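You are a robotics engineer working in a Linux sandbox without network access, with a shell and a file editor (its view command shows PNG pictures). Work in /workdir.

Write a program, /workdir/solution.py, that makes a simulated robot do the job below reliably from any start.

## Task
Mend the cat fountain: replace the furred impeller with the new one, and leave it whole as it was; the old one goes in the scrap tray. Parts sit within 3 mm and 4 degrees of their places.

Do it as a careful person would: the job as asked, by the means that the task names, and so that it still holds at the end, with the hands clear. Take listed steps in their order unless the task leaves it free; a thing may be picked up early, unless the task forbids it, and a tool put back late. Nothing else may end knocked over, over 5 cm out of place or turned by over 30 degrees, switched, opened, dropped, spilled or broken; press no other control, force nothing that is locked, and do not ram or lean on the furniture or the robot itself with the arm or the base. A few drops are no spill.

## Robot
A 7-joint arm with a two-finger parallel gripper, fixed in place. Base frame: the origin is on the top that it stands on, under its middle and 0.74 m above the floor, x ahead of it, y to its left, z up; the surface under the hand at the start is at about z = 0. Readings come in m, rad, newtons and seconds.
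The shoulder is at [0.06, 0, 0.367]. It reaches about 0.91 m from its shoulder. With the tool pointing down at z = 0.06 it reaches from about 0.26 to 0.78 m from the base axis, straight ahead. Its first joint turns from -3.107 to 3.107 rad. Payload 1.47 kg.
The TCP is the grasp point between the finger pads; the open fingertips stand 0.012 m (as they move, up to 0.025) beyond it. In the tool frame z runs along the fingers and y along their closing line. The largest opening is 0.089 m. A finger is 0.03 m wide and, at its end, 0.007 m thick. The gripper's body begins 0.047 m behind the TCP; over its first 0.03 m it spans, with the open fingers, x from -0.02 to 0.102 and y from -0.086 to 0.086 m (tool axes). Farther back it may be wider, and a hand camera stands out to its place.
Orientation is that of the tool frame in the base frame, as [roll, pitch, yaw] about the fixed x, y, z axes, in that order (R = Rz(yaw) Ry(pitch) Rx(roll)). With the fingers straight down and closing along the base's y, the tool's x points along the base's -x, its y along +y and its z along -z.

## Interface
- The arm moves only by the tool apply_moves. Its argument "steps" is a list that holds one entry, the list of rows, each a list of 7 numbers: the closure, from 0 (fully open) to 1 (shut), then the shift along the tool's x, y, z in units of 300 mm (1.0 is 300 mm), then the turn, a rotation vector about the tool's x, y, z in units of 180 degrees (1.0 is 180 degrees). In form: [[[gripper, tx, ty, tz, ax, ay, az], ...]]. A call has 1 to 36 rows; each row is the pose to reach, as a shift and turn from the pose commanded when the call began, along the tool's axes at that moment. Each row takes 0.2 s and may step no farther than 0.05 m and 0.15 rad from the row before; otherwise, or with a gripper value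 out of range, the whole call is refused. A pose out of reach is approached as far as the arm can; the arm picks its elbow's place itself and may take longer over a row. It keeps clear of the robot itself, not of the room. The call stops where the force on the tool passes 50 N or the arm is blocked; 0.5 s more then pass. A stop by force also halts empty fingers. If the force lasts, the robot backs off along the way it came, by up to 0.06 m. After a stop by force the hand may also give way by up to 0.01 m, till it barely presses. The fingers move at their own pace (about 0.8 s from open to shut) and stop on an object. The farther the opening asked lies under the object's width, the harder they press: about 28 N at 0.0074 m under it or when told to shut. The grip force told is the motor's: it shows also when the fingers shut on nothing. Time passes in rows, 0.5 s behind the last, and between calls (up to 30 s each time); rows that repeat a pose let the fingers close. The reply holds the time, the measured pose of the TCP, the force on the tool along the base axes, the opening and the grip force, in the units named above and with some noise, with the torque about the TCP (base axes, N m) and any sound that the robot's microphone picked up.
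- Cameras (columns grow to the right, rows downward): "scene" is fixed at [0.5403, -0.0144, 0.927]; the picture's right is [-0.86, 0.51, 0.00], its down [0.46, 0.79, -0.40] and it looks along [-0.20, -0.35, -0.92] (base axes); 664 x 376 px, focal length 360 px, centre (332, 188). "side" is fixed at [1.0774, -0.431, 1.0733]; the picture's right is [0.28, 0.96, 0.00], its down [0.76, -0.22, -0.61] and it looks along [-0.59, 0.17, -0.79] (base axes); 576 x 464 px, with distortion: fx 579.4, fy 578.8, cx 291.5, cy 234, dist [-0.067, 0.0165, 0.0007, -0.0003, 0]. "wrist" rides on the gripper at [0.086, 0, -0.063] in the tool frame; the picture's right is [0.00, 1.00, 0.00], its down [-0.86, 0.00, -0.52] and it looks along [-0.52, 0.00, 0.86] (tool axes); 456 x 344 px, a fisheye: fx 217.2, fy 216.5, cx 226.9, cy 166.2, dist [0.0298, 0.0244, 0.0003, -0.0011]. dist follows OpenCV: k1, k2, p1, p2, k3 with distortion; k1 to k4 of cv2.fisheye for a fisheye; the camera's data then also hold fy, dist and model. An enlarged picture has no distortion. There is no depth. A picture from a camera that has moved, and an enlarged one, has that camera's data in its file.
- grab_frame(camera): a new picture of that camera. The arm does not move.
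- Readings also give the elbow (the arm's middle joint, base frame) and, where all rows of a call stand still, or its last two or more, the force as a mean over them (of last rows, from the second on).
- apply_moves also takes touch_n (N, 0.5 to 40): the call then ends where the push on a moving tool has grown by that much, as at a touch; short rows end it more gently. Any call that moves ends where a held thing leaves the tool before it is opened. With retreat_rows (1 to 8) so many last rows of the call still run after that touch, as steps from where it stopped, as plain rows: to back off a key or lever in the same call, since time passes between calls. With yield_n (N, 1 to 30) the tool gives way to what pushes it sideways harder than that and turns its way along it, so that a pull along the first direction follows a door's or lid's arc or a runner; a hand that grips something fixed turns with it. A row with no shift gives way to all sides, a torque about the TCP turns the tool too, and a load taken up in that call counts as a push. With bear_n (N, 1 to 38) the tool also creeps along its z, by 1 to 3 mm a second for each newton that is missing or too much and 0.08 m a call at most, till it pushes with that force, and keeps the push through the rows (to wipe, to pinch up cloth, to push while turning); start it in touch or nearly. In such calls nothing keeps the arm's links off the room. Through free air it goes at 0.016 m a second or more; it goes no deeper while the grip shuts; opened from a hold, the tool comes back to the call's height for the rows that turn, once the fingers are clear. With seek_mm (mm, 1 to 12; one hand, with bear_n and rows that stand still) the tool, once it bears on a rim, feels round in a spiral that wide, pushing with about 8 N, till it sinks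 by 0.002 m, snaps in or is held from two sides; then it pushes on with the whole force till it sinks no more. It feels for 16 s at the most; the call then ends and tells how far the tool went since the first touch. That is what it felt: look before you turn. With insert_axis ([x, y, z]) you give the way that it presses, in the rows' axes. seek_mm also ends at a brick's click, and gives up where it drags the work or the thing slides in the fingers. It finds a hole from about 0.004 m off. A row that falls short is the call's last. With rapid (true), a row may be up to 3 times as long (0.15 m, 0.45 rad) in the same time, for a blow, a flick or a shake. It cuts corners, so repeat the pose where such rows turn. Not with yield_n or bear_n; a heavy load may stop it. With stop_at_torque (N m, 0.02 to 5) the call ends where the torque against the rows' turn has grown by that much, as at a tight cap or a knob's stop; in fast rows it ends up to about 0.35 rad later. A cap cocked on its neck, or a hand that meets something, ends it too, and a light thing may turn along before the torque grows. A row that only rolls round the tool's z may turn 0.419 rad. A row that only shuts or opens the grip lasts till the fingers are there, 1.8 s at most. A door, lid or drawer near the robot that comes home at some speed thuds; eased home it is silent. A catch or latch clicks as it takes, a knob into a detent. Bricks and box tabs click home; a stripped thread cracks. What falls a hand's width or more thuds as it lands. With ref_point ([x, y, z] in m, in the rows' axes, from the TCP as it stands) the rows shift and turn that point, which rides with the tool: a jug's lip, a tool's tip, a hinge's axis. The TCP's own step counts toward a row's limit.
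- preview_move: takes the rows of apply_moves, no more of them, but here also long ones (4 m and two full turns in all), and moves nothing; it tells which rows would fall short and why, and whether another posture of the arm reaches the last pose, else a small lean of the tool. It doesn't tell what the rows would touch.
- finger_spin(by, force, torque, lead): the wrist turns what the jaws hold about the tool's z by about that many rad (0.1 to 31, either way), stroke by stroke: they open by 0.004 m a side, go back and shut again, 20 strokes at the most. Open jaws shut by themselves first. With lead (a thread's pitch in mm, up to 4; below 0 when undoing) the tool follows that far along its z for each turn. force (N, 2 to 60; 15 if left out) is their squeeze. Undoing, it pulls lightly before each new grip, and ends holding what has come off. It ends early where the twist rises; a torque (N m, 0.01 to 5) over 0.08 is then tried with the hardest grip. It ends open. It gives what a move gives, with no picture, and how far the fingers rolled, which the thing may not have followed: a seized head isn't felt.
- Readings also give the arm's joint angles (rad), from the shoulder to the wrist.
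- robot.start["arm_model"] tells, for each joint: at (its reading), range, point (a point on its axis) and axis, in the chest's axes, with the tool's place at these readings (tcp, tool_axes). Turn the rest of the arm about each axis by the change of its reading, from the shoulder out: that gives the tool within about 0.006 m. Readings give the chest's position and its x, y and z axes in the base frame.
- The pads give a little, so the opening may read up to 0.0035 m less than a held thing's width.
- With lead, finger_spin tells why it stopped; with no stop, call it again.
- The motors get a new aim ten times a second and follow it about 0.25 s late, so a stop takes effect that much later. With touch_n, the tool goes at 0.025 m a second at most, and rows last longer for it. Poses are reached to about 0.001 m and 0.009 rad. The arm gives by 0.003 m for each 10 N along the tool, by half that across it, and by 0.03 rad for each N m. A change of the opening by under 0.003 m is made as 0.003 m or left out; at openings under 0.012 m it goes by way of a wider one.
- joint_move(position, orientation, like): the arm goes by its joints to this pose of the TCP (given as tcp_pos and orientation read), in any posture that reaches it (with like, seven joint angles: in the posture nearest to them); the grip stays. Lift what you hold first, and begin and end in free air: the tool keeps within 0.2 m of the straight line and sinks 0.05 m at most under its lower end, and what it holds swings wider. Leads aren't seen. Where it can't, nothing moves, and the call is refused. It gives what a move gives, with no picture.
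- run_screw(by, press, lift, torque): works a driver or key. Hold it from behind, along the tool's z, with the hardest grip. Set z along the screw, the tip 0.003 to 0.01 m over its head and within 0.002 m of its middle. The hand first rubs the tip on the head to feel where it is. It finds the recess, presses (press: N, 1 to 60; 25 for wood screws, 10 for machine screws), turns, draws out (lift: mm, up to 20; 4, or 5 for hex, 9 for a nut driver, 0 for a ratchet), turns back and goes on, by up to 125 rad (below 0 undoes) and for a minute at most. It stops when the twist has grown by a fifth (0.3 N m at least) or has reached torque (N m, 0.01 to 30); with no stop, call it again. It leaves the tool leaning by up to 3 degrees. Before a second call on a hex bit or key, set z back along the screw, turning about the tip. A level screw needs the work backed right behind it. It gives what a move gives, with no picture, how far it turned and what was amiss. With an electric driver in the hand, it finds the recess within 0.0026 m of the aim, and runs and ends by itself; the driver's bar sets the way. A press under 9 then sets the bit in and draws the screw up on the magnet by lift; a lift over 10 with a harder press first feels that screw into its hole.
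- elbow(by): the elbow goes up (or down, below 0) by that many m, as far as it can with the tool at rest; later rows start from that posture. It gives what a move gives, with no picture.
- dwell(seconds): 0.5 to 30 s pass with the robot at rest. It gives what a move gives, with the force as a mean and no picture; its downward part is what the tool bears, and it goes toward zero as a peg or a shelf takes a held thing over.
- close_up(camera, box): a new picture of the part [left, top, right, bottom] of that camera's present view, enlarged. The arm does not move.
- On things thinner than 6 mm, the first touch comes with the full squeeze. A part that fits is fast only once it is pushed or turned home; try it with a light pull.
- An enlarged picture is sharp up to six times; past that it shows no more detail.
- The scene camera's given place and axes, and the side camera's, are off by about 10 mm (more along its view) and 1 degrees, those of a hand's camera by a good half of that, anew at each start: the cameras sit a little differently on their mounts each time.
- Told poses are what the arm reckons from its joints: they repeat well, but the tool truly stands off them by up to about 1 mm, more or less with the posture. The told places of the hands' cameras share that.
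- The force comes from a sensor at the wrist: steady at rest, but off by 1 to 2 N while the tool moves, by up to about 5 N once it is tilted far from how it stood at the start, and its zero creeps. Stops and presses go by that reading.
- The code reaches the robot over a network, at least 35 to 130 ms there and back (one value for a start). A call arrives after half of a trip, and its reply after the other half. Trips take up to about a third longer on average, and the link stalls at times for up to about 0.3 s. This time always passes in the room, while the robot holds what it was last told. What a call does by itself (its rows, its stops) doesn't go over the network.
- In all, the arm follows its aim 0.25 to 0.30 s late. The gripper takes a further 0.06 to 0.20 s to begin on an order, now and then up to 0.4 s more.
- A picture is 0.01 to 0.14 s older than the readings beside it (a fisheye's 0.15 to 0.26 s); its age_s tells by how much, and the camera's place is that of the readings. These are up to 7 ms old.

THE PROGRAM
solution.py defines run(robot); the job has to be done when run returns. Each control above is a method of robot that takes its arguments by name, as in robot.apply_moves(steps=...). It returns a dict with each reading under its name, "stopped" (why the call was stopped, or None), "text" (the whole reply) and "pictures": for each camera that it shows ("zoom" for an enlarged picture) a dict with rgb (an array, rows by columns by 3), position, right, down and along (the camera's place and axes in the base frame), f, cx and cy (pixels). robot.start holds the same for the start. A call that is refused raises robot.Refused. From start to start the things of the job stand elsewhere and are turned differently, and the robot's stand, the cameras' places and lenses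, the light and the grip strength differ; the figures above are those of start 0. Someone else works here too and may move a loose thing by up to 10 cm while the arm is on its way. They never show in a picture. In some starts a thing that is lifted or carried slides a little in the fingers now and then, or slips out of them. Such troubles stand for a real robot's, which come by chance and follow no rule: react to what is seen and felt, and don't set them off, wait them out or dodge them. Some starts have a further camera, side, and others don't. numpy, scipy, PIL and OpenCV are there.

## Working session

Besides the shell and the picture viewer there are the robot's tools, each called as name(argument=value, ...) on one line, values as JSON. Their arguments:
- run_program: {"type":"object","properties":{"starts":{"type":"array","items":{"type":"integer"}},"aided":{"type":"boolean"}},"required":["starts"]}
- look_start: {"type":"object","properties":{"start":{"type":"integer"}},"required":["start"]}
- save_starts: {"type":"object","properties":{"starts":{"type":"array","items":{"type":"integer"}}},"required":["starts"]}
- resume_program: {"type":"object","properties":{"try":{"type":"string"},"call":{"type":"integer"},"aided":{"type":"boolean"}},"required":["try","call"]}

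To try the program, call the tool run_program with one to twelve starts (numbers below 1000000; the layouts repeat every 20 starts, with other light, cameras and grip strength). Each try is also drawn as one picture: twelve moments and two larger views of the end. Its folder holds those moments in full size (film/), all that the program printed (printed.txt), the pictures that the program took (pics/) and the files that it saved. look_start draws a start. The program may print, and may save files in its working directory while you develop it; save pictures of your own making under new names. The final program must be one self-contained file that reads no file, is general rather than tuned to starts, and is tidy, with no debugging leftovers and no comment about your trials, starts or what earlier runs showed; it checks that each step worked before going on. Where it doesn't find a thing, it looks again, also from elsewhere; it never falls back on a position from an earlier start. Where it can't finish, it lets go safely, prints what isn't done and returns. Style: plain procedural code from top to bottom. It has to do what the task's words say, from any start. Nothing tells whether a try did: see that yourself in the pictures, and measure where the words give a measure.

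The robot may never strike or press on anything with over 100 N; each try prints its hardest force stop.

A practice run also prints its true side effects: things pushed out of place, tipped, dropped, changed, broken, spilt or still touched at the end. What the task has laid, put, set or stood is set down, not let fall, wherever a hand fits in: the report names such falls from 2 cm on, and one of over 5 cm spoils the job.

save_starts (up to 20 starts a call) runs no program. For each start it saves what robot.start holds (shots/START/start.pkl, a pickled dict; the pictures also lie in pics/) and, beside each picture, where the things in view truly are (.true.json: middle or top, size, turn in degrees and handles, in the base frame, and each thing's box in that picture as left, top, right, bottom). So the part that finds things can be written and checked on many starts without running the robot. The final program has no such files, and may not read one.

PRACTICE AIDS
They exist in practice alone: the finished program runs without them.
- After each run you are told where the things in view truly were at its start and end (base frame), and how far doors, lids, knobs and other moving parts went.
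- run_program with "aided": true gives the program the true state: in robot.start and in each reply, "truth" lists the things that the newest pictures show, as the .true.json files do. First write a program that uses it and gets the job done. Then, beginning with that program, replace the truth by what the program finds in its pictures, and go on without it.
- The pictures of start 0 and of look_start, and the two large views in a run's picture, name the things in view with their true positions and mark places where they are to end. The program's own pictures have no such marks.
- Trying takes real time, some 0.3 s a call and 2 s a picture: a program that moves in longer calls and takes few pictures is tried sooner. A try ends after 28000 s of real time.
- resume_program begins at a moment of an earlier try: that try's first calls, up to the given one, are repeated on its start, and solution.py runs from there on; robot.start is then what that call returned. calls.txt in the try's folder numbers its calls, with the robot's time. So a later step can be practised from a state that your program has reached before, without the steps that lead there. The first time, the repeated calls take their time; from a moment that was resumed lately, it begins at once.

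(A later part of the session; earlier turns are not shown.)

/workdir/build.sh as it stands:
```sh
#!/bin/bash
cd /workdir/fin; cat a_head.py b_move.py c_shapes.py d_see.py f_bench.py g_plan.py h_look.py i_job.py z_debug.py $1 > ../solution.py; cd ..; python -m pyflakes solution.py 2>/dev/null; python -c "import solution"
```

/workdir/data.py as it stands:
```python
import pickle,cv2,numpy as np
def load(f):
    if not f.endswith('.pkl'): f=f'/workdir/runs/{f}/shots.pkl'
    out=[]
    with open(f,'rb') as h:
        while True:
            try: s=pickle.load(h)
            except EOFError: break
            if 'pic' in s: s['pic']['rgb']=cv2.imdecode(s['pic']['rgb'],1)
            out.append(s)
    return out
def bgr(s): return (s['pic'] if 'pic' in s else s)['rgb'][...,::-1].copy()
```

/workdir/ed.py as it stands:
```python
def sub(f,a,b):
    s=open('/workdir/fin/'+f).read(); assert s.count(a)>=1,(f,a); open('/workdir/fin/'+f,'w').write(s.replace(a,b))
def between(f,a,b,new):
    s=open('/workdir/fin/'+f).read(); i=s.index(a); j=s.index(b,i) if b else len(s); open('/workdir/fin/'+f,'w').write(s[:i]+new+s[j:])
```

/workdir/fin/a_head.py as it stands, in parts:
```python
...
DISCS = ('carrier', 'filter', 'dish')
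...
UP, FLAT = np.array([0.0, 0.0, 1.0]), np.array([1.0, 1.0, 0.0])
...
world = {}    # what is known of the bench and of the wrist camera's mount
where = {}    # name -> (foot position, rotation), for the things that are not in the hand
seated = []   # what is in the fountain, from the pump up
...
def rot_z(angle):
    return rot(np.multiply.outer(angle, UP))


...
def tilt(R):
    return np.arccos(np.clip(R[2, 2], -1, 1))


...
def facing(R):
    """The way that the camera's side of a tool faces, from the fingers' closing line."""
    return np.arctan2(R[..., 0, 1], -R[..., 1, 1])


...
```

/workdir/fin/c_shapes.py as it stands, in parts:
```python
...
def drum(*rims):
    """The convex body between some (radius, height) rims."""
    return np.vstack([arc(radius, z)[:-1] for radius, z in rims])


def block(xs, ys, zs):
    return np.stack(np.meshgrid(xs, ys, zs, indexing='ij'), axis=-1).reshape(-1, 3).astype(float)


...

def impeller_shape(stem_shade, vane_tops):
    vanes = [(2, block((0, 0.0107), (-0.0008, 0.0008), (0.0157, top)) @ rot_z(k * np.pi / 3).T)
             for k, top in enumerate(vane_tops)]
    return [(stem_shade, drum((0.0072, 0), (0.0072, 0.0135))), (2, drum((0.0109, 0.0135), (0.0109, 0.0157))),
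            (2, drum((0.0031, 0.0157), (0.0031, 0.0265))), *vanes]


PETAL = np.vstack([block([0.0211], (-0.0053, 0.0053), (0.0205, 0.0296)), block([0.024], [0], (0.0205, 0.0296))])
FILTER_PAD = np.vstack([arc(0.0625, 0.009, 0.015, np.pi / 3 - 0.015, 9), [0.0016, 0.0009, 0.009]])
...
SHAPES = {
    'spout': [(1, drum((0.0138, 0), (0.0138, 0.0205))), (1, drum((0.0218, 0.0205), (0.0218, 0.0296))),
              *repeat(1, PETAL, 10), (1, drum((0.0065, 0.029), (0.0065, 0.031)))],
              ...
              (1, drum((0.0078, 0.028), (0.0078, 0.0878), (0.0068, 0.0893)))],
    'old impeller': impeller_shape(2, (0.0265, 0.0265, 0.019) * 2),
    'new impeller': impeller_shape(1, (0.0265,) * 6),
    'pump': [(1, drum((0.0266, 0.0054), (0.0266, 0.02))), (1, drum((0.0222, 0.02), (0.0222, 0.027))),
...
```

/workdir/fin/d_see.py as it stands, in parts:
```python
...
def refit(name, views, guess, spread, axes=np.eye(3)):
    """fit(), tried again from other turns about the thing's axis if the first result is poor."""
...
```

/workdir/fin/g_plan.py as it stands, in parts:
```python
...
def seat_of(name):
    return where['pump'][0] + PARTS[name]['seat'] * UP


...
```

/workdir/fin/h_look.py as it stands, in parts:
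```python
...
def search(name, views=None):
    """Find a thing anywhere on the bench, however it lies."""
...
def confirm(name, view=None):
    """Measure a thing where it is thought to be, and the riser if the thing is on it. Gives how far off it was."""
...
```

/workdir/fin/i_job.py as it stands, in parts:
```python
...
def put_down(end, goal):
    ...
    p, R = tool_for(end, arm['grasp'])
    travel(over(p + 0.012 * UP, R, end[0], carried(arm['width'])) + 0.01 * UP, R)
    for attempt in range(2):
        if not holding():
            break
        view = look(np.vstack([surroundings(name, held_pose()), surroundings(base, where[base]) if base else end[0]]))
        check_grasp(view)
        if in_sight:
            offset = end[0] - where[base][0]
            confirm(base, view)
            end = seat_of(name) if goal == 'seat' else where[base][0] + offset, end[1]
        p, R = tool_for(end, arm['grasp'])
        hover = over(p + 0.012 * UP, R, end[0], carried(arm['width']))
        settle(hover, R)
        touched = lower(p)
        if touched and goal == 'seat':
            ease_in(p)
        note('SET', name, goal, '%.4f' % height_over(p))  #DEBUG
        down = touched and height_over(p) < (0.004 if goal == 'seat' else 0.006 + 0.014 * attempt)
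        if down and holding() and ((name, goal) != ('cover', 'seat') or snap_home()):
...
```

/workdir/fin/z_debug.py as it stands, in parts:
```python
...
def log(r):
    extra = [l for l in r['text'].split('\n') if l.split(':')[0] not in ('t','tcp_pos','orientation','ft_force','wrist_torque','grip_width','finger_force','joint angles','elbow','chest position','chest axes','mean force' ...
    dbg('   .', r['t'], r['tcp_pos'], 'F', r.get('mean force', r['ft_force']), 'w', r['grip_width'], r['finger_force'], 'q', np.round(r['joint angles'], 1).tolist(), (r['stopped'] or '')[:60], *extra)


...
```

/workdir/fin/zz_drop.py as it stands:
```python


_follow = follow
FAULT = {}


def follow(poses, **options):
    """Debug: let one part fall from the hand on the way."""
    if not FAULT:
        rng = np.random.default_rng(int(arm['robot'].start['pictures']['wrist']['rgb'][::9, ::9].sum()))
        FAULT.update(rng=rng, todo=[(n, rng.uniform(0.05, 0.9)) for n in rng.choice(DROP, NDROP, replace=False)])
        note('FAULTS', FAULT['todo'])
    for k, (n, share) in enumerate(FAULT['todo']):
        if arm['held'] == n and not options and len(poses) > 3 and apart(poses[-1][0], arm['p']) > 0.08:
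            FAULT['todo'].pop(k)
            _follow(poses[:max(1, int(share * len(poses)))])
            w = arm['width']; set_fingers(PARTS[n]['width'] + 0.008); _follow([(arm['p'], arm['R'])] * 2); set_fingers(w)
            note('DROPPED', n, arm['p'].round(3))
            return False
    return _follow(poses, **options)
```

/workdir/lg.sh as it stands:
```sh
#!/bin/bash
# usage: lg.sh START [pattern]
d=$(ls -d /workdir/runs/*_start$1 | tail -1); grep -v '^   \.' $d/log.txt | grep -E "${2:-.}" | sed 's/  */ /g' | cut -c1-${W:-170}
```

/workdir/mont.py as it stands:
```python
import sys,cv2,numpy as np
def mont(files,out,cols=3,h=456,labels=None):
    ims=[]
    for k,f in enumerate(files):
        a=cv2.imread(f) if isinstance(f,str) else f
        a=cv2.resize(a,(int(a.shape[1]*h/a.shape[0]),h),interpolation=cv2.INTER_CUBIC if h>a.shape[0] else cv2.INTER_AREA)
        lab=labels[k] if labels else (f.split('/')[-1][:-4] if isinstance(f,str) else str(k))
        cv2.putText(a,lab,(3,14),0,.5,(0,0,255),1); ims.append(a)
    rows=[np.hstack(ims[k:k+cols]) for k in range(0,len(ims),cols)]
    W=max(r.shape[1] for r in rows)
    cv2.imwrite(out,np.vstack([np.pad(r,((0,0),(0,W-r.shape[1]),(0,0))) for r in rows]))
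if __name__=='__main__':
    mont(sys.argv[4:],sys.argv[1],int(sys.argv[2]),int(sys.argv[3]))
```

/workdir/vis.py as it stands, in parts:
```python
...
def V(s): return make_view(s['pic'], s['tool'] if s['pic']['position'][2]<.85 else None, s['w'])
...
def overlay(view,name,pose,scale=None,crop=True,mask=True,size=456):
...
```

```bash
cd /workdir && ./lg.sh 112 | grep -B3 -A7 AGAIN;  echo; ./lg.sh 117 | grep -B3 -A7 AGAIN; for s in 108 110 112 116 117 118 119 120 121 122 123 124; do echo -n "$s: "; ./lg.sh $s 'PUSH|SEEK|SET.*seat|ELBOW' | sed -E 's/^\[[^]]*\] //; s/ from 0\.0/ /; s/SET ([a-z]+)( impeller)? seat (-?)0\.0/<\1 \3/; s/ELBOW.*/E/' | tr '\n' ' '; echo; done
```

```text
[386.5 #51] travel level 0.145 short 0.000
[393.8 #52] confirm filter sup 0.98 moved [-0.3 -0.2 -0.1] ERR [-2.1 0.6 -0.1] yaw -0 tilt 0/0
[397.9 #53] confirm filter sup 0.94 moved [ 0.3 -0.3 -0.1] ERR [-1.8 0.3 -0.1] yaw -0 tilt 0/0
[401.0 #53] AGAIN filter seat filter
[401.0 #53] travel level 0.051 short 0.000
[403.3 #54] travel level 0.210 short 0.000
[406.7 #55] travel level 0.186 short 0.000
[410.3 #56] travel level 0.186 short 0.000
[413.7 #57] search filter [ 0.143 -0.5 0.03 ] best 0.96 ERR [-1.5 0.9 -0.3] yaw 0 tilt 0/0
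[413.7 #57] plan filter seat cost 0.06 lean 0.00 [ 0.322 -0.54 0.053] tilt 0.0
[413.7 #57] travel level 0.065 short 0.000

[294.9 #42] travel level 0.129 short 0.000
[299.5 #43] in hand new impeller sup 0.87 slid [-0.2 0.6 -1. ] [-0. -3.4 -0.7] ERR [-2.1 -0.0 1.0] yaw 2 tilt 3/0
[299.5 #43] confirm pump sup 0.44 moved [-0.5 -1.6 -0. ] ERR [-1.5 -0.2 -0.0] yaw 0 tilt 0/0
[299.5 #43] AGAIN new impeller seat pump
[299.5 #43] travel level 0.125 short 0.000
[310.8 #43] ELBOW [0.08 0.2 0.21] [0.12 0.1 0.26]
[310.8 #44] in hand new impeller sup 0.81 slid [ 0. -0.8 0.8] [-0.7 4.2 1.4] ERR [1.4 0.9 -0.0] yaw -1 tilt 4/3
[314.9 #44] SET new impeller bench 0.0005
[318.3 #44] travel level 0.113 short 0.000
[322.3 #45] travel level 0.210 short 0.000
[325.6 #46] travel level 0.130 short 0.000
108: E E PUSH 020 <new 020 <cover 006 <carrier -000 <filter -007 <dish -000 PUSH 135 <spout 016 
110: PUSH 135 SEEK 135 <new 018 PUSH 022 <cover 022 PUSH 028 <carrier 026 <filter 018 <dish 006 PUSH 148 SEEK 128 <spout 000 
112: E E E E <new 020 <cover 006 <carrier -001 <filter -012 <dish -008 PUSH 141 <spout 001 
116: E E E PUSH 126 SEEK 129 <new 011 <cover 019 <carrier -001 <filter -007 <dish -002 PUSH 137 SEEK 139 <spout -002 
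117: E E PUSH 113 <new 000 <cover 004 <carrier -004 <filter -005 <dish 003 PUSH 121 <spout -004 
118: E E PUSH 121 SEEK 123 <new 006 <cover 010 <carrier -003 <filter -004 <dish -001 <spout 001 
119: E E E E PUSH 133 SEEK 133 <new 008 <cover 014 <carrier 000 <filter -003 <dish -001 PUSH 145 SEEK 131 <spout -001 
120: E PUSH 123 SEEK 121 <new 004 <cover 008 <carrier 005 <filter -002 PUSH 164 SEEK 154 <dish -005 PUSH 143 SEEK 145 <spout 001 
121: E E <new 008 <cover 017 <carrier -000 <filter -006 <dish -001 PUSH 136 <spout 002 
122: E E E E PUSH 139 SEEK 135 <new 012 <cover 009 <carrier 008 <filter 005 PUSH 164 <dish 002 PUSH 141 SEEK 142 <spout 003 
123: E E PUSH 133 SEEK 130 <new 020 <cover 002 <carrier 000 <filter -003 <dish 005 PUSH 148 SEEK 151 <spout 002 
124: <new 019 <cover 014 E <carrier 001 <filter -006 <dish 008 <spout 002 
```

```bash
cd /workdir && cat > t_align.py <<'E'
import re,glob,numpy as np,sys
from vis import *
def E(l): return np.array([float(x) for x in re.search(r'ERR\?? \[([^]]*)\]',l).group(1).split()])
for part in ('new impeller','spout','cover'):
  print(part); A=[]
  for d in sorted(glob.glob('runs/0[12]*_start*')):
    if int(d[5:8])<int(sys.argv[1]): continue
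    try: L=[l for l in open(d+'/log.txt') if not l.startswith('   .') and not l.startswith('   ')]
    except: continue
    ks=[i for i,l in enumerate(L) if f'SET {part} seat' in l]
    if not ks: continue
    k=ks[0]; j=max(i for i in range(k) if 'in hand' in L[i]); blk=L[j:k]
    shot=int(re.search(r'#(\d+)',L[j]).group(1)); S=load(d+'/shots.pkl'); Rt=S[shot]['tool'][1]; T=rot_z(facing(Rt))
    try:
        h=E(blk[0]); b=[l for l in blk if 'confirm' in l or 'riser' in l]; last=b[-1] if float(re.search(r'sup ([\d.]+)',b[-1]).group(1))>.45 else b[0]
        e=E(last); s=S[shot]; prior=(s['where']['pump'][0]-s['truth']['cover' if part=='spout' else 'basin']['centre'])*1000
    except Exception as x: print(d,x); continue
    r=((e-h)@T)[:2]; p=((prior-h)@T)[:2]; A.append([*r,*p])
    print(d[-3:],'now',r.round(1),'prior',p.round(1),'hz %.1f'%h[2],re.findall(r'sup ([\d.]+)',''.join(blk)),'SEEK' if 'SEEK' in ''.join(blk) else 'push' if 'PUSH' in ''.join(blk) else '') if part!='cover' else 0
  print('mean',np.mean(A,0).round(2),'sd',np.std(A,0).round(2))
E
python t_align.py 18
```

```text
new impeller
100 now [0.7 0.1] prior [-0.6  0.6] hz -0.3 ['0.83', '0.86'] SEEK
101 now [1.6 0.2] prior [0.7 2.6] hz 1.6 ['0.77', '0.74'] SEEK
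106 now [-1.5  0.6] prior [-3.3  0.7] hz 3.2 ['0.97', '0.87'] push
111 now [2.2 0. ] prior [ 1.1 -0.4] hz -0.5 ['0.91', '0.93'] SEEK
112 now [-1.7  0.4] prior [-2.2  2.1] hz 6.2 ['0.86', '0.79'] SEEK
113 now [ 2.9 -0.4] prior [ 0.6 -0.2] hz -1.5 ['0.81', '0.87'] SEEK
114 now [1.2 0.1] prior [-0.4  0. ] hz 0.0 ['0.96', '0.89'] SEEK
115 now [-1.8  0.2] prior [ 0.  -0.9] hz 2.8 ['0.85', '0.82'] push
108 now [1.2 0.3] prior [-0.5 -0. ] hz 1.5 ['0.85', '0.86'] push
110 now [2.6 0.2] prior [-0.2 -0.4] hz -0.1 ['0.77', '0.58'] SEEK
112 now [ 0.1 -0.5] prior [-0.3  1.1] hz 1.8 ['0.85', '0.79'] 
116 now [1.  0.4] prior [0. 2.] hz 0.0 ['0.92', '0.85'] SEEK
117 now [1.1 0.3] prior [ 1.8 -0. ] hz 0.3 ['0.92', '0.87'] push
118 now [ 0.9 -0.8] prior [-1.1  0.5] hz -0.0 ['0.91', '0.87'] SEEK
119 now [ 1.5 -0.3] prior [ 0.2 -0. ] hz 0.4 ['0.96', '0.87'] SEEK
120 now [ 2.1 -0.7] prior [ 0.6 -0.6] hz -0.8 ['0.88', '0.86'] SEEK
121 now [ 0.8 -0.9] prior [1.  1.2] hz 1.0 ['0.79', '0.79'] 
122 now [ 1.3 -0.9] prior [-0.4 -1.6] hz -0.2 ['0.94', '0.88'] SEEK
123 now [ 0.9 -0.5] prior [0.4 2.2] hz 0.6 ['0.73', '0.72'] SEEK
124 now [-1.  -1.9] prior [-1.6  0.1] hz 1.6 ['0.89', '0.87'] 
mean [ 0.81 -0.21 -0.2   0.45] sd [1.33 0.6  1.15 1.08]
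spout
100 now [0.1 0.5] prior [0.1 0.3] hz 0.4 ['0.92', '0.99', '0.96'] 
101 now [ 0.8 -0.6] prior [ 1. -0.] hz -0.1 ['0.94', '0.93', '0.89'] push
106 now [1.3 0.1] prior [1.2 0.2] hz 0.5 ['0.88', '0.99', '1.00'] push
111 now [2.7 0.3] prior [2.6 0.6] hz -0.9 ['0.81', '1.00', '1.00'] push
113 now [ 2.1 -0.2] prior [1.7 0.7] hz -0.6 ['0.93', '0.95', '0.98'] SEEK
114 now [ 0.7 -0.1] prior [1.  0.3] hz 0.3 ['0.88', '0.99', '0.93'] 
115 now [ 1.3 -0.3] prior [ 1.  -0.4] hz -1.4 ['0.90', '0.99', '0.96'] SEEK
108 now [1.9 0.4] prior [2.2 0.4] hz 0.7 ['0.95', '0.99', '1.00'] push
110 now [ 1.7 -0.2] prior [1.3 0.4] hz -0.3 ['0.88', '0.69', '0.93'] SEEK
112 now [ 1.1 -0.7] prior [ 1.8 -0.1] hz 0.2 ['0.87', '1.00', '0.89'] push
116 now [ 1.5 -0.4] prior [ 0.5 -0.4] hz -0.5 ['0.85', '0.98', '1.00'] SEEK
117 now [ 1.8 -0.2] prior [ 1.9 -0.4] hz -0.4 ['0.90', '0.99', '0.97'] push
118 now [ 0.9 -0.5] prior [ 1.2 -0.3] hz -0.3 ['0.91', '0.97', '0.87'] 
119 now [ 2. -1.] prior [ 1.9 -0.7] hz -0.7 ['0.96', '0.99', '0.85'] SEEK
120 now [ 3.2 -0.4] prior [ 2.5 -0.1] hz -1.2 ['0.88', '1.00', '0.92'] SEEK
121 now [ 1.1 -0.4] prior [1.3 0.1] hz 0.0 ['0.90', '1.00', '0.97'] push
122 now [ 1.3 -0.1] prior [ 1.1 -0.4] hz -0.3 ['0.89', '0.98', '0.86'] SEEK
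123 now [2.4 0.2] prior [ 1.8 -0.4] hz -0.7 ['0.93', '0.97', '0.95'] SEEK
124 now [1.1 0.1] prior [1.1 0. ] hz -0.2 ['0.97', '0.98', '0.96'] 
mean [ 1.51 -0.18  1.44 -0.01] sd [0.73 0.39 0.63 0.37]
cover
mean [ 0.34 -0.24 -0.41 -0.68] sd [0.72 0.45 0.7  0.66]
```

```bash
cd /workdir && cat > t_bias.py <<'E'
import re,glob,numpy as np,sys,pickle
from collections import defaultdict
from vis import *
def E(l): return np.array([float(x) for x in re.search(r'ERR\?? \[([^]]*)\]',l).group(1).split()])
D=defaultdict(list)
def meta(f):
    out=[]
    with open(f,'rb') as h:
        while True:
            try: out.append(pickle.load(h))
            except EOFError: return out
for d in sorted(glob.glob('runs/0[12]*_start*')):
    if int(d[5:8])<int(sys.argv[1]): continue
    try: L=[l for l in open(d+'/log.txt') if l.startswith('[')]
    except: continue
    S=meta(d+'/shots.pkl')
    for l in L:
        m=re.search(r'#(\d+)\] (confirm|in hand|riser) ?(.*?) ?sup ([\d.]+)',l)
        if not m or 'ERR ' not in l or float(m.group(4))<.6: continue
        s=S[int(m.group(1))]; n=m.group(3) or 'riser'; key={'pump':'basin','tray':'scrap tray','riser':'cover'}.get(n,n)
        if tilt(-s['tool'][1])>.12: continue
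        c=np.array(s['truth'][key]['centre']); c[2]={'pump':.02,'riser':.1}.get(n,c[2]); h=s['tool'][0][2]-c[2]
        D[n,m.group(2),'near' if h<.025 else 'mid' if h<.06 else 'far'].append([*(E(l)@rot_z(facing(s['tool'][1]))),h*1000])
for k in sorted(D): a=np.array(D[k]); print(*k,len(a),'mean',a.mean(0).round(1),'sd',a.std(0).round(1)[:3])
E
python t_bias.py 18
```

```text
Traceback (most recent call last):
  File "/workdir/t_bias.py", line 16, in <module>
    S=meta(d+'/shots.pkl')
  File "/workdir/t_bias.py", line 8, in meta
    with open(f,'rb') as h:
         ~~~~^^^^^^^^
FileNotFoundError: [Errno 2] No such file or directory: 'runs/019_start108/shots.pkl'
```

```bash
cd /workdir && rm -rf runs/019_start108 && python t_bias.py 18
```

```text
carrier confirm far 37 mean [-0.4 -0.9  0.  79.1] sd [0.7 0.8 0.1]
carrier confirm mid 37 mean [-0.1 -0.5  0.  46.4] sd [0.7 0.7 0.3]
carrier confirm near 37 mean [-0.2 -0.6  0.1 20. ] sd [0.6 0.8 0.3]
carrier in hand near 37 mean [-0.1 -0.6  0.2 20.3] sd [0.7 0.8 0.7]
cover confirm far 73 mean [-0.1 -0.8 -0.5 79.2] sd [0.8 0.8 0. ]
cover confirm mid 1 mean [ 1.1 -0.6 -0.5 45.9] sd [0. 0. 0.]
cover confirm near 37 mean [ 0.  -0.7 -0.5 20.3] sd [0.8 0.8 0. ]
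cover in hand near 37 mean [-0.1 -0.5  0.2 20.8] sd [0.8 0.7 0.8]
dish confirm far 40 mean [ 0.1 -0.7 -0.1 72.3] sd [0.8 0.8 0.1]
dish confirm mid 37 mean [ 0.1 -0.6 -0.1 54.4] sd [0.8 0.8 0.1]
dish confirm near 29 mean [-0.1 -0.6  0.  23.1] sd [0.7 0.8 0.1]
dish in hand near 29 mean [-0.1 -0.8 -0.  23.2] sd [0.7 0.9 0.4]
filter confirm far 32 mean [-0.2 -0.9  0.  78.4] sd [0.7 0.7 0.1]
filter confirm mid 48 mean [-0.  -0.9  0.1 46.6] sd [0.8 0.7 0.4]
filter confirm near 20 mean [-0.3 -0.7 -0.  24.5] sd [0.7 0.7 0.1]
filter in hand mid 17 mean [ 0.2 -0.7  0.2 25.8] sd [0.6 0.6 0.7]
filter in hand near 15 mean [-0.5 -0.7 -0.5 24.4] sd [0.9 1.  0.3]
new impeller confirm far 13 mean [-0.5 -0.4 -0.  77.8] sd [1.2 0.6 1.1]
new impeller confirm mid 22 mean [-1.2 -0.2 -0.2 40.9] sd [1.3 0.6 0.9]
new impeller in hand mid 12 mean [-1.1 -0.3  0.4 28.1] sd [1.6 0.6 1.4]
old impeller confirm far 24 mean [-1.4 -0.9 -0.5 80.4] sd [0.6 0.8 0. ]
old impeller confirm mid 22 mean [-1.5 -0.9 -0.5 40.7] sd [0.8 0.9 0. ]
old impeller in hand mid 12 mean [-1.7 -0.9 -0.3 27.5] sd [0.6 0.9 0.6]
pump confirm far 29 mean [ -0.   -0.5   0.  130.1] sd [0.7 0.7 0. ]
riser riser far 19 mean [ 0.8 -0.6 -0.5 63.5] sd [0.8 0.9 0. ]
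riser riser mid 88 mean [ 0.1 -0.8 -0.5 42.1] sd [0.9 0.8 0. ]
riser riser near 48 mean [-0.3 -0.7 -0.5 -8.3] sd [1.2 0.8 0. ]
spout confirm mid 94 mean [-0.5 -0.6 -0.5 47.4] sd [0.6 0.9 0. ]
spout confirm near 39 mean [-0.6 -0.5 -0.5 17.2] sd [0.7 0.9 0. ]
spout in hand near 39 mean [-0.7 -0.4 -0.2 17.9] sd [0.7 1.  0.7]
tray confirm far 11 mean [-1.6 -0.9  0.1 73.8] sd [0.9 1.1 0.1]
```

```bash
cd /workdir && cat > t_x.py <<'E'
import glob,re
from vis import *
ims=[]
for st in (120,123):
    d=f'/workdir/runs/020_start{st}'; S=load(d+'/shots.pkl'); L=[l for l in open(d+'/log.txt') if l.startswith('[')]
    def shot(pat,k): return int(re.search(r'#(\d+)',[l for l in L if pat in l][k]).group(1))
    for n,k in (('new impeller',shot('confirm new impeller',1)),('old impeller',shot('confirm old impeller',1)),('spout',shot('confirm spout',1)),('riser',shot('in hand spout',-1))):
        s=S[k]; world['mount']=s['mount']; where.clear(); where.update(s['where']); seated[:]=['old impeller']; v=V(s)
        g=s['where'][n] if n!='riser' else (s['where']['pump'][0]+.092*UP,np.eye(3))
        p,sup=refit(n,[v],g,[.008,.008,.0004,.01,.01,.3]) if n!='riser' else (g,0)
        ims.append(overlay(v,n,p,size=345))
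mont(ims,'v1.png',4,345)
E
python t_x.py
```

```text
(no output)
```

View /workdir/v1.png

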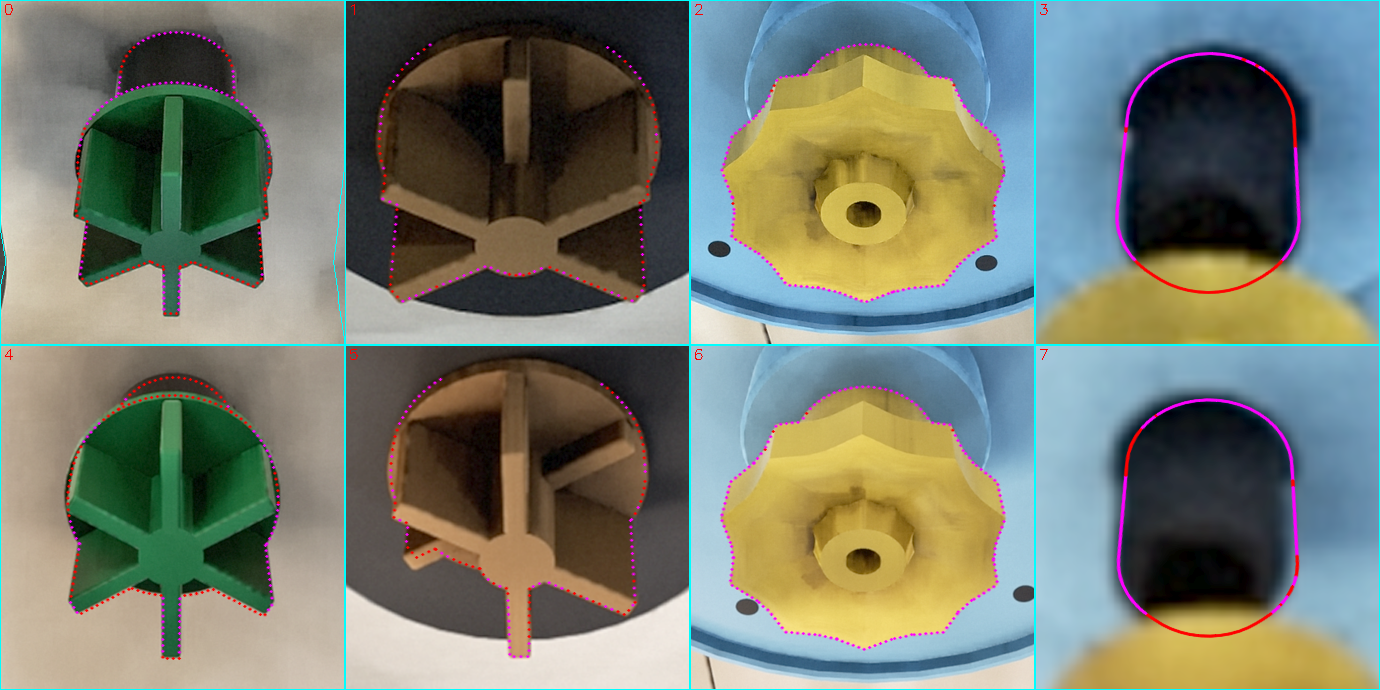

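```bash
cd /workdir && cat > t_x.py <<'E'
import glob,re
from collections import defaultdict,Counter
from vis import *
D=defaultdict(list); T=defaultdict(Counter)
for d in sorted(glob.glob('/workdir/runs/020_start*'))+sorted(glob.glob('/workdir/runs/018_start1[01][01346]')):
    S=load(d+'/shots.pkl'); L=[l for l in open(d+'/log.txt') if l.startswith('[')]
    for l in L:
        m=re.search(r'#(\d+)\] (confirm|in hand|riser) ?(.*?) ?sup ([\d.]+).*ERR \[([^]]*)\]',l)
        if not m or float(m.group(4))<.6: continue
        s=S[int(m.group(1))]; n=m.group(3) or 'riser'
        if n in DISCS+('tray',) or tilt(-s['tool'][1])>.22: continue
        t=s['truth'][{'pump':'basin','riser':'cover'}.get(n,n)]; e=np.array([float(x) for x in m.group(5).split()])@rot_z(facing(s['tool'][1]))
        place='hand' if m.group(2)=='in hand' else 'bench' if t['foot_top_z'][0]<.005 else 'seat'
        if place=='hand': place+=' from '+('seat' if n=='old impeller' or (n!='new impeller' and 'new impeller' in s['where'] and 'old impeller' in s['where'] and s['where']['old impeller'][0][2]>.01) else 'bench')
        else: T[n,place][str(t['foot_top_z'])+str(t['size'])]+=1
        if n=='riser': place+=' held '+str(s['held'])
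        D[n,place].append(e)
for k in sorted(D): a=np.array(D[k]); print(*k,len(a),'mean',a.mean(0).round(1),'sd',a.std(0).round(1),dict(T[k].most_common(2)))
E
python t_x.py
```

```text
cover bench 54 mean [-0.4 -0.6 -0.5] sd [0.8 0.8 0. ] {'[0.0, 0.089][0.052, 0.052, 0.089]': 54}
cover hand from bench 18 mean [-0.3 -0.4 -0.3] sd [0.9 0.6 0.6] {}
cover hand from seat 18 mean [ 0.3 -0.6  0.7] sd [0.7 0.7 0.6] {}
cover seat 54 mean [ 0.4 -0.8 -0.5] sd [0.6 0.8 0. ] {'[0.019, 0.108][0.052, 0.052, 0.089]': 54}
new impeller bench 34 mean [-1.2 -0.5 -0.3] sd [1.  0.8 0.8] {'[0.0, 0.027][0.022, 0.022, 0.027]': 34}
new impeller hand from bench 17 mean [-1.6 -0.6  0.5] sd [1.2 0.7 1.1] {}
new impeller seat 14 mean [-1.1 -0.6 -0.5] sd [0.7 0.6 0. ] {'[0.014, 0.041][0.022, 0.022, 0.027]': 14}
old impeller bench 13 mean [-1.1 -0.7 -0.5] sd [0.7 0.8 0. ] {'[0.004, 0.031][0.022, 0.022, 0.027]': 13}
old impeller hand from seat 17 mean [-1.8 -0.6 -0.2] sd [0.7 0.9 0.6] {}
old impeller seat 49 mean [-1.5 -0.8 -0.5] sd [0.7 0.7 0. ] {'[0.014, 0.041][0.022, 0.022, 0.027]': 49}
pump bench 34 mean [-0.3 -0.7  0. ] sd [0.8 0.8 0. ] {'[0.0, 0.072][0.176, 0.176, 0.072]': 34}
riser seat held None 152 mean [ 0.  -0.6 -0.5] sd [1.  0.8 0. ] {}
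riser seat held spout 18 mean [ 0.8 -0.6 -0.5] sd [0.8 0.9 0. ] {}
spout bench 54 mean [-0.4 -0.4 -0.5] sd [0.5 0.9 0. ] {'[0.0, 0.031][0.047, 0.047, 0.031]': 54}
spout hand from bench 18 mean [-0.7 -0.4 -0.2] sd [0.6 0.8 0.5] {}
spout hand from seat 18 mean [-0.8 -0.4 -0.1] sd [0.6 1.  0.8] {}
spout seat 70 mean [-0.7 -0.7 -0.5] sd [0.6 0.8 0. ] {'[0.092, 0.123][0.047, 0.047, 0.031]': 70}
```

```bash
cd /workdir && python - <<'E'
from ed import *
between('c_shapes.py',"def impeller_shape","PETAL =",'''def impeller_shape(stem_shade, vane_tops):
    vanes = [(2, block((0, 0.0107), (-0.0008, 0.0008), (0.0169, top)) @ rot_z(k * np.pi / 3).T)
             for k, top in enumerate(vane_tops)]
    return [(stem_shade, drum((0.0072, 0.001), (0.0072, 0.0147))), (2, drum((0.0109, 0.0147), (0.0109, 0.0169))),
            (2, drum((0.0031, 0.0169), (0.0031, 0.0276))), *vanes]


''')
sub('c_shapes.py',"(0.0265, 0.0265, 0.019)","(0.0276, 0.0276, 0.02)")
sub('c_shapes.py',"(0.0265,) * 6","(0.0276,) * 6")
sub('c_shapes.py',"0.0205","0.021"); sub('c_shapes.py',"0.0296","0.0301"); sub('c_shapes.py',"(0.0138, 0)","(0.0138, 0.0005)")
sub('i_job.py',"""            offset = end[0] - where[base][0]
            confirm(base, view)
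            end = seat_of(name) if goal == 'seat' else where[base][0] + offset, end[1]
""","""            offset = end[0] - where[base][0]
            confirm(base, view)
            end = where[base][0] + offset, end[1]
""")
E
grep -n "spout" fin/c_shapes.py; ./lg.sh 117 | sed -n '/AGAIN/,/DONE/p' | cut -c1-140
```

```text
33:    'spout': [(1, drum((0.0138, 0.0005), (0.0138, 0.021))), (1, drum((0.0218, 0.021), (0.0218, 0.0301))),
[299.5 #43] AGAIN new impeller seat pump
[299.5 #43] travel level 0.125 short 0.000
[310.8 #43] ELBOW [0.08 0.2 0.21] [0.12 0.1 0.26]
[310.8 #44] in hand new impeller sup 0.81 slid [ 0. -0.8 0.8] [-0.7 4.2 1.4] ERR [1.4 0.9 -0.0] yaw -1 tilt 4/3
[314.9 #44] SET new impeller bench 0.0005
[318.3 #44] travel level 0.113 short 0.000
[322.3 #45] travel level 0.210 short 0.000
[325.6 #46] travel level 0.130 short 0.000
[328.9 #47] travel level 0.129 short 0.000
[332.2 #48] search pump [ 0.213 -0.597 0.014] best 0.88 ERR [-0.7 -0.6 1.3] yaw 0 tilt 0/0
[332.2 #48] plan new impeller seat cost 2.38 lean 0.10 [ 0.218 -0.594 0.014] tilt 0.0
[332.2 #48] travel level 0.122 short 0.000
[338.4 #49] confirm new impeller sup 0.90 moved [-2.6 -0.7 0. ] ERR [-1.6 -0.8 -0.5] yaw 1 tilt 1/0
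[342.2 #50] confirm new impeller sup 0.87 moved [-0.5 -0.6 0. ] ERR [-2.1 -1.3 -0.5] yaw 2 tilt 1/0
[344.9 #50] travel level 0.117 short 0.000
[349.1 #51] in hand new impeller sup 0.92 slid [ 0.1 0.8 -0.2] [ 0.2 -0.5 1.9] ERR [-1.6 1.0 0.3] yaw 0 tilt 0/0
[349.1 #51] confirm pump sup 0.87 moved [-0.1 0.7 0. ] ERR [-0.8 0.2 0.0] yaw 0 tilt 0/0
[354.0 #51] PUSH from 0.0113
[358.6 #51] SET new impeller seat 0.0000
[362.1 #52] confirm new impeller sup 0.91 moved [ 0.8 -0.5 0. ] ERR [-1.0 0.7 -0.5] yaw 0 tilt 0/0
[362.1 #52] DONE new impeller seat ERR [-1.0 0.7 -0.5] yaw 0 tilt 0/0
```

```bash
cd /workdir && python - <<'E'
import glob,re
import numpy as np
for d in sorted(glob.glob('runs/0*_start*')):
    try: L=open(d+'/log.txt').read().split('\n')
    except: continue
    for i,l in enumerate(L):
        m=re.search(r'in hand (.*?) sup ([\d.]+) slid \[([^]]*)\] \[([^]]*)\]',l)
        if m:
            s=np.array(m.group(3).split(),float); r=np.array(m.group(4).split(),float)
            if abs(s[2])>2.2 or abs(s[0])>2.2 or np.abs(r[:2]).max()>5: print(d[5:],l.split()[0],m.group(1),m.group(2),s,r)
        if 'left the tool' in l: print(d[5:],'LEFT',l.split()[1],[x for x in L[:i] if 'confirm' in x][-1][:40])
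E
```

```text
Traceback (most recent call last):
  File "<stdin>", line 11, in <module>
IndexError: list index out of range
```

```bash
cd /workdir && cat > t_slid.py <<'E'
import glob,re,sys
import numpy as np
for d in sorted(glob.glob('runs/0*_start*')):
    if int(d[5:8])<int(sys.argv[1]): continue
    try: L=open(d+'/log.txt').read().split('\n')
    except: continue
    for i,l in enumerate(L):
        m=re.search(r'in hand (.*?) sup ([\d.]+) slid \[([^]]*)\] \[([^]]*)\]',l)
        if m:
            s=np.array(m.group(3).split(),float); r=np.array(m.group(4).split(),float)
            if abs(s[2])>3.2 or abs(s[0])>3.2 or np.abs(r[:2]).max()>7: print(d[5:],l.split()[0],m.group(1),m.group(2),s,r)
        if 'left the tool' in l: print(d[5:],'LEFT',l.split()[1],l.split(']')[0][-24:],([x for x in L[:i] if 'confirm' in x] or [''])[-1][:40])
E
python t_slid.py 0
```

```text
010_start26 LEFT 363.4 [0.4393, -0.3153, 0.1654 
015_start21 [293.4 new impeller 0.67 [-2.2 -0.9  3.4] [ 0.6 -4.3 -0.9]
015_start21 [479.2 carrier 0.99 [-0.8 -0.1 -5.7] [-0.3 -0.1  3.6]
015_start42 LEFT 143.4 -0.2291, -0.2537, 0.4112 [115.8 #23] confirm dish sup 0.98 moved 
016_start105 [480.3 spout 0.94 [ 0.3 -0.9  5. ] [-0.1  0.4  1.8]
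018_start111 [410.6 carrier 0.99 [0.2 0.7 3.8] [-0.  -0.3 -2.3]
018_start112 LEFT 311.7 [0.3104, -0.5469, 0.0784 [299.7 #42] confirm pump sup 0.79 moved 
018_start115 LEFT 453.1 [0.7064, -0.3423, 0.1477 [448.3 #53] confirm filter sup 0.77 move
020_start112 LEFT 401.0 [0.1426, -0.4988, 0.0511 [397.9 #53] confirm filter sup 0.94 move
```

```bash
cd /workdir && cat >> fin/zz_drop.py <<'E'
DROP, NDROP = ['spout', 'cover', 'old impeller', 'new impeller', 'carrier', 'filter', 'dish'], 2
E
./build.sh zz_drop.py
```

```text
(no output)
```

run_program(starts=[200,201,202,203,204,205,206,207,208,209], aided=true)

```text
start 200: the program ran to its end; ended at 811 s after 494 calls; force stops 0; side effects: none; picture: runs/021_start200/film.png
truly, at the start (base frame, m): fountain basin middle [0.496, -0.318, 0.036], turned 74.0 degrees; new impeller middle [0.636, -0.213, 0.014], turned 44.0 degrees; drinking dish middle [0.496, -0.318, 0.079], turned 74.0 degrees; flower spout middle [0.496, -0.318, 0.108], turned 74.0 degrees; scrap tray inside top [0.226, -0.113, 0.004], turned -45.0 degrees; jade cutting middle [0.41, -0.043, 0.094], turned -27.0 degrees; scrap tray middle [0.226, -0.113, 0.011], turned 135.0 degrees
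truly, at the end (base frame, m): fountain basin middle [0.496, -0.319, 0.036], turned 74.0 degrees; new impeller middle [0.496, -0.319, 0.028], turned 82.0 degrees; drinking dish middle [0.496, -0.319, 0.079], turned 74.0 degrees; flower spout middle [0.496, -0.319, 0.108], turned -107.0 degrees; furred impeller middle [0.225, -0.114, 0.018], turned 74.0 degrees; scrap tray inside top [0.226, -0.113, 0.004], turned -45.0 degrees; cat fountain leaflet middle [0.27, -0.5, 0.133], turned 126.0 degrees
t 811 {'AGAIN': 7, 'PUSH': 1, 'search': 12}

start 201: the program ran to its end; ended at 803 s after 488 calls; force stops 0; side effects: none; picture: runs/021_start201/film.png
truly, at the start (base frame, m): fountain basin middle [0.462, -0.353, 0.036], turned 130.0 degrees; new impeller middle [0.581, -0.535, 0.014], turned 120.0 degrees; drinking dish middle [0.462, -0.353, 0.079], turned 130.0 degrees; flower spout middle [0.462, -0.353, 0.108], turned 130.0 degrees; scrap tray inside top [0.191, -0.219, 0.004], turned -45.0 degrees; jade cutting middle [0.375, -0.149, 0.094], turned -27.0 degrees
truly, at the end (base frame, m): fountain basin middle [0.463, -0.353, 0.036], turned 130.0 degrees; new impeller middle [0.462, -0.353, 0.028], turned 130.0 degrees; drinking dish middle [0.462, -0.353, 0.079], turned 112.0 degrees; flower spout middle [0.463, -0.353, 0.108], turned 130.0 degrees; furred impeller middle [0.378, -0.3, 0.014], turned 88.0 degrees; scrap tray inside top [0.191, -0.219, 0.004], turned -45.0 degrees; jade cutting middle [0.375, -0.149, 0.094], turned -27.0 degrees
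t 803 {'AGAIN': 3, 'search': 18}

start 202: the program ran to its end; ended at 750 s after 476 calls; force stops 0; side effects: none; picture: runs/021_start202/film.png
truly, at the start (base frame, m): fountain basin middle [0.173, -0.491, 0.036], turned 59.0 degrees; new impeller middle [0.204, -0.655, 0.014], turned -109.0 degrees; drinking dish middle [0.173, -0.491, 0.079], turned 59.0 degrees; flower spout middle [0.173, -0.491, 0.108], turned 59.0 degrees; scrap tray inside top [0.08, -0.19, 0.004], turned -90.0 degrees; jade cutting middle [0.26, -0.27, 0.094], turned -73.0 degrees; cat fountain leaflet middle [-0.121, -0.576, 0.133], turned 96.0 degrees; scrap tray middle [0.08, -0.19, 0.011], turned 90.0 degrees; cedar ring middle [-0.12, -0.15, 0.008], turned 179.0 degrees
truly, at the end (base frame, m): fountain basin middle [0.173, -0.491, 0.036], turned 59.0 degrees; new impeller middle [0.289, -0.644, 0.011], turned -165.0 degrees; filter carrier middle [0.093, -0.649, 0.034], turned -60.0 degrees; carbon filter middle [0.083, -0.679, 0.011], turned 47.0 degrees; drinking dish middle [-0.168, -0.252, 0.013], turned 8.0 degrees; flower spout middle [0.293, -0.612, 0.016], turned 51.0 degrees; pump cover middle [0.173, -0.491, 0.064], turned 59.0 degrees; scrap tray inside top [0.08, -0.19, 0.004], turned -90.0 degrees; cat fountain leaflet middle [-0.123, -0.575, 0.133], turned 97.0 degrees
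Stopped: the carrier does not get to the bench. Not done: carrier to the bench, cover to the bench, old impeller to the tray, new impeller to the seat, cover to the seat, carrier to the seat, filter to the seat, dish to the seat, spout to the seat
t 750 {'AGAIN': 14, 'left the tool': 1, 'search': 16}

start 203: the program ran to its end; ended at 410 s after 241 calls; force stops 0; side effects: none; picture: runs/021_start203/film.png
truly, at the start (base frame, m): fountain basin middle [0.485, -0.378, 0.036], turned -172.0 degrees; new impeller middle [0.58, -0.578, 0.014], turned -168.0 degrees; drinking dish middle [0.485, -0.378, 0.079], turned -172.0 degrees; flower spout middle [0.485, -0.378, 0.108], turned -172.0 degrees; scrap tray inside top [0.191, -0.148, 0.004], turned -45.0 degrees; jade cutting middle [0.375, -0.078, 0.094], turned -27.0 degrees
truly, at the end (base frame, m): fountain basin middle [0.484, -0.379, 0.036], turned -172.0 degrees; new impeller middle [0.508, -0.429, 0.02], turned -127.0 degrees; filter carrier middle [0.327, -0.26, 0.041], turned 168.0 degrees; carbon filter middle [0.586, -0.218, 0.011], turned -175.0 degrees; drinking dish middle [0.325, -0.258, 0.013], turned 155.0 degrees; flower spout middle [0.646, -0.319, 0.016], turned -140.0 degrees; pump cover middle [0.506, -0.518, 0.045], turned 170.0 degrees; furred impeller middle [0.206, -0.164, 0.018], turned -167.0 degrees; scrap tray inside top [0.191, -0.148, 0.004], turned -45.0 degrees; cat fountain leaflet middle [0.206, -0.455, 0.133], turned 137.0 degrees
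Stopped: there is no way to move the new impeller. Not done: new impeller to the seat, cover to the seat, carrier to the seat, filter to the seat, dish to the seat, spout to the seat
t 410 {'AGAIN': 2, 'search': 7}

start 204: the program ran to its end; ended at 801 s after 438 calls; force stops 0; side effects: none; picture: runs/021_start204/film.png
truly, at the start (base frame, m): fountain basin middle [0.428, 0.099, 0.036], turned 13.0 degrees; new impeller middle [0.307, -0.094, 0.014], turned -26.0 degrees; drinking dish middle [0.428, 0.099, 0.079], turned 13.0 degrees; flower spout middle [0.428, 0.099, 0.108], turned 13.0 degrees; scrap tray inside top [0.76, 0.12, 0.004], turned 180.0 degrees; cat fountain leaflet middle [0.448, 0.36, 0.133], turned -9.0 degrees
truly, at the end (base frame, m): fountain basin middle [0.428, 0.099, 0.036], turned 13.0 degrees; new impeller middle [0.429, 0.099, 0.028], turned 11.0 degrees; filter carrier middle [0.611, 0.131, 0.037], turned 16.0 degrees; drinking dish middle [0.455, -0.09, 0.013], turned 22.0 degrees; flower spout middle [0.709, 0.219, 0.016], turned -61.0 degrees; pump cover middle [0.428, 0.099, 0.064], turned 14.0 degrees; furred impeller middle [0.635, 0.11, 0.036], turned -16.0 degrees; scrap tray inside top [0.76, 0.12, 0.004], turned 180.0 degrees; cat fountain leaflet middle [0.448, 0.36, 0.133], turned -9.0 degrees
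Stopped: the carrier was not found. Not done: carrier to the seat, filter to the seat, dish to the seat, spout to the seat
t 801 {'AGAIN': 4, 'PUSH': 1, 'SEEK': 1, 'search': 27}

start 205: the program ran to its end; ended at 311 s after 187 calls; force stops 0; side effects: none; picture: runs/021_start205/film.png
truly, at the start (base frame, m): fountain basin middle [0.175, -0.526, 0.036], turned 40.0 degrees; new impeller middle [0.258, -0.734, 0.014], turned 120.0 degrees; drinking dish middle [0.175, -0.526, 0.079], turned 40.0 degrees; flower spout middle [0.175, -0.526, 0.108], turned 40.0 degrees; scrap tray inside top [0.08, -0.19, 0.004], turned -90.0 degrees; cat fountain leaflet middle [-0.185, -0.498, 0.133], turned 101.0 degrees; cedar ring middle [-0.12, -0.15, 0.008], turned 179.0 degrees
truly, at the end (base frame, m): fountain basin middle [0.175, -0.526, 0.036], turned 40.0 degrees; new impeller middle [0.258, -0.734, 0.014], turned 120.0 degrees; filter carrier middle [0.014, -0.447, 0.036], turned 65.0 degrees; carbon filter middle [0.036, -0.451, 0.011], turned 42.0 degrees; drinking dish middle [0.075, -0.706, 0.013], turned 28.0 degrees; flower spout middle [0.295, -0.626, 0.016], turned 51.0 degrees; pump cover middle [0.175, -0.526, 0.064], turned 40.0 degrees; scrap tray inside top [0.08, -0.19, 0.004], turned -90.0 degrees; cat fountain leaflet middle [-0.185, -0.498, 0.133], turned 101.0 degrees
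Stopped: the carrier does not get to the bench. Not done: carrier to the bench, cover to the bench, old impeller to the tray, new impeller to the seat, cover to the seat, carrier to the seat, filter to the seat, dish to the seat, spout to the seat
t 311 {'AGAIN': 13, 'search': 6}

start 206: the program ran to its end; ended at 1483 s after 761 calls; force stops 0; side effects: none; picture: runs/021_start206/film.png
truly, at the start (base frame, m): fountain basin middle [0.443, -0.317, 0.036], turned 147.0 degrees; new impeller middle [0.613, -0.142, 0.014], turned 110.0 degrees; drinking dish middle [0.443, -0.317, 0.079], turned 147.0 degrees; flower spout middle [0.443, -0.317, 0.108], turned 147.0 degrees; scrap tray inside top [0.191, -0.078, 0.004], turned -45.0 degrees; cat fountain leaflet middle [0.267, -0.481, 0.133], turned 133.0 degrees; cedar ring middle [0.021, -0.191, 0.008], turned -136.0 degrees
truly, at the end (base frame, m): fountain basin middle [0.443, -0.316, 0.036], turned 148.0 degrees; new impeller middle [0.535, -0.187, 0.014], turned 109.0 degrees; filter carrier middle [0.665, -0.278, 0.063], turned 158.0 degrees; drinking dish middle [0.663, -0.277, 0.013], turned 158.0 degrees; flower spout middle [0.603, -0.417, 0.016], turned 64.0 degrees; pump cover middle [0.503, -0.477, 0.045], turned 143.0 degrees; furred impeller middle [0.206, -0.092, 0.018], turned 135.0 degrees; scrap tray inside top [0.191, -0.078, 0.004], turned -45.0 degrees
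Stopped: the new impeller was not found. Not done: new impeller to the seat, cover to the seat, carrier to the seat, filter to the seat, dish to the seat, spout to the seat
t 1483 {'AGAIN': 13, 'search': 66}

start 207: the program ran to its end; ended at 516 s after 295 calls; force stops 0; side effects: cf worn was dropped, not set down; picture: runs/021_start207/film.png
truly, at the start (base frame, m): fountain basin middle [0.363, 0.381, 0.036], turned -146.0 degrees; new impeller middle [0.414, 0.701, 0.014], turned -163.0 degrees; drinking dish middle [0.363, 0.381, 0.079], turned -146.0 degrees; flower spout middle [0.363, 0.381, 0.108], turned -146.0 degrees; scrap tray inside top [0.184, 0.156, 0.004], turned 45.0 degrees; jade cutting middle [0.114, 0.339, 0.094], turned 63.0 degrees
truly, at the end (base frame, m): fountain basin middle [0.363, 0.381, 0.036], turned -146.0 degrees; new impeller middle [0.414, 0.701, 0.014], turned -163.0 degrees; filter carrier middle [0.51, 0.464, 0.037], turned -155.0 degrees; drinking dish middle [0.324, 0.581, 0.013], turned -140.0 degrees; flower spout middle [0.504, 0.341, 0.016], turned 174.0 degrees; pump cover middle [0.423, 0.24, 0.045], turned -169.0 degrees; furred impeller middle [0.335, 0.121, 0.011], turned -139.0 degrees; scrap tray inside top [0.184, 0.156, 0.004], turned 45.0 degrees; jade cutting middle [0.114, 0.339, 0.094], turned 63.0 degrees
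Stopped: there is no way to move the old impeller. Not done: old impeller to the tray, new impeller to the seat, cover to the seat, carrier to the seat, filter to the seat, dish to the seat, spout to the seat
t 516 {'AGAIN': 3, 'search': 18}

start 208: the program ran to its end; ended at 852 s after 506 calls; force stops 0; side effects: cf worn was dropped, not set down; picture: runs/021_start208/film.png
truly, at the start (base frame, m): fountain basin middle [0.121, -0.569, 0.036], turned 70.0 degrees; new impeller middle [0.333, -0.626, 0.014], turned -17.0 degrees; drinking dish middle [0.121, -0.569, 0.079], turned 70.0 degrees; flower spout middle [0.121, -0.569, 0.108], turned 70.0 degrees; scrap tray inside top [0.08, -0.19, 0.004], turned -90.0 degrees; cat fountain leaflet middle [-0.141, -0.5, 0.133], turned 80.0 degrees; cedar ring middle [-0.12, -0.15, 0.008], turned 179.0 degrees; scrap tray middle [0.08, -0.19, 0.011], turned 90.0 degrees
truly, at the end (base frame, m): fountain basin middle [0.116, -0.564, 0.036], turned 70.0 degrees; new impeller middle [0.116, -0.564, 0.028], turned -50.0 degrees; drinking dish middle [0.117, -0.564, 0.079], turned 70.0 degrees; flower spout middle [0.116, -0.563, 0.108], turned 68.0 degrees; furred impeller middle [0.034, -0.287, 0.011], turned 84.0 degrees; scrap tray inside top [0.08, -0.19, 0.004], turned -90.0 degrees; cat fountain leaflet middle [-0.141, -0.5, 0.133], turned 80.0 degrees
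t 852 {'AGAIN': 5, 'PUSH': 1, 'SEEK': 1, 'search': 21}

start 209: the program ran to its end; ended at 813 s after 477 calls; force stops 0; side effects: none; picture: runs/021_start209/film.png
truly, at the start (base frame, m): fountain basin middle [0.363, -0.611, 0.036], turned 154.0 degrees; new impeller middle [0.377, -0.339, 0.014], turned -35.0 degrees; drinking dish middle [0.363, -0.611, 0.079], turned 154.0 degrees; flower spout middle [0.363, -0.611, 0.108], turned 154.0 degrees; scrap tray inside top [0.085, -0.325, 0.004], turned -45.0 degrees; jade cutting middle [0.269, -0.255, 0.094], turned -27.0 degrees
truly, at the end (base frame, m): fountain basin middle [0.364, -0.61, 0.036], turned 154.0 degrees; new impeller middle [0.364, -0.61, 0.028], turned -30.0 degrees; drinking dish middle [0.364, -0.61, 0.079], turned 155.0 degrees; flower spout middle [0.364, -0.61, 0.108], turned 154.0 degrees; furred impeller middle [0.086, -0.323, 0.018], turned 105.0 degrees; scrap tray inside top [0.085, -0.325, 0.004], turned -45.0 degrees; jade cutting middle [0.269, -0.255, 0.094], turned -28.0 degrees; cat fountain leaflet middle [0.113, -0.711, 0.133], turned 140.0 degrees
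t 812 {'AGAIN': 3, 'PUSH': 2, 'search': 10}
```

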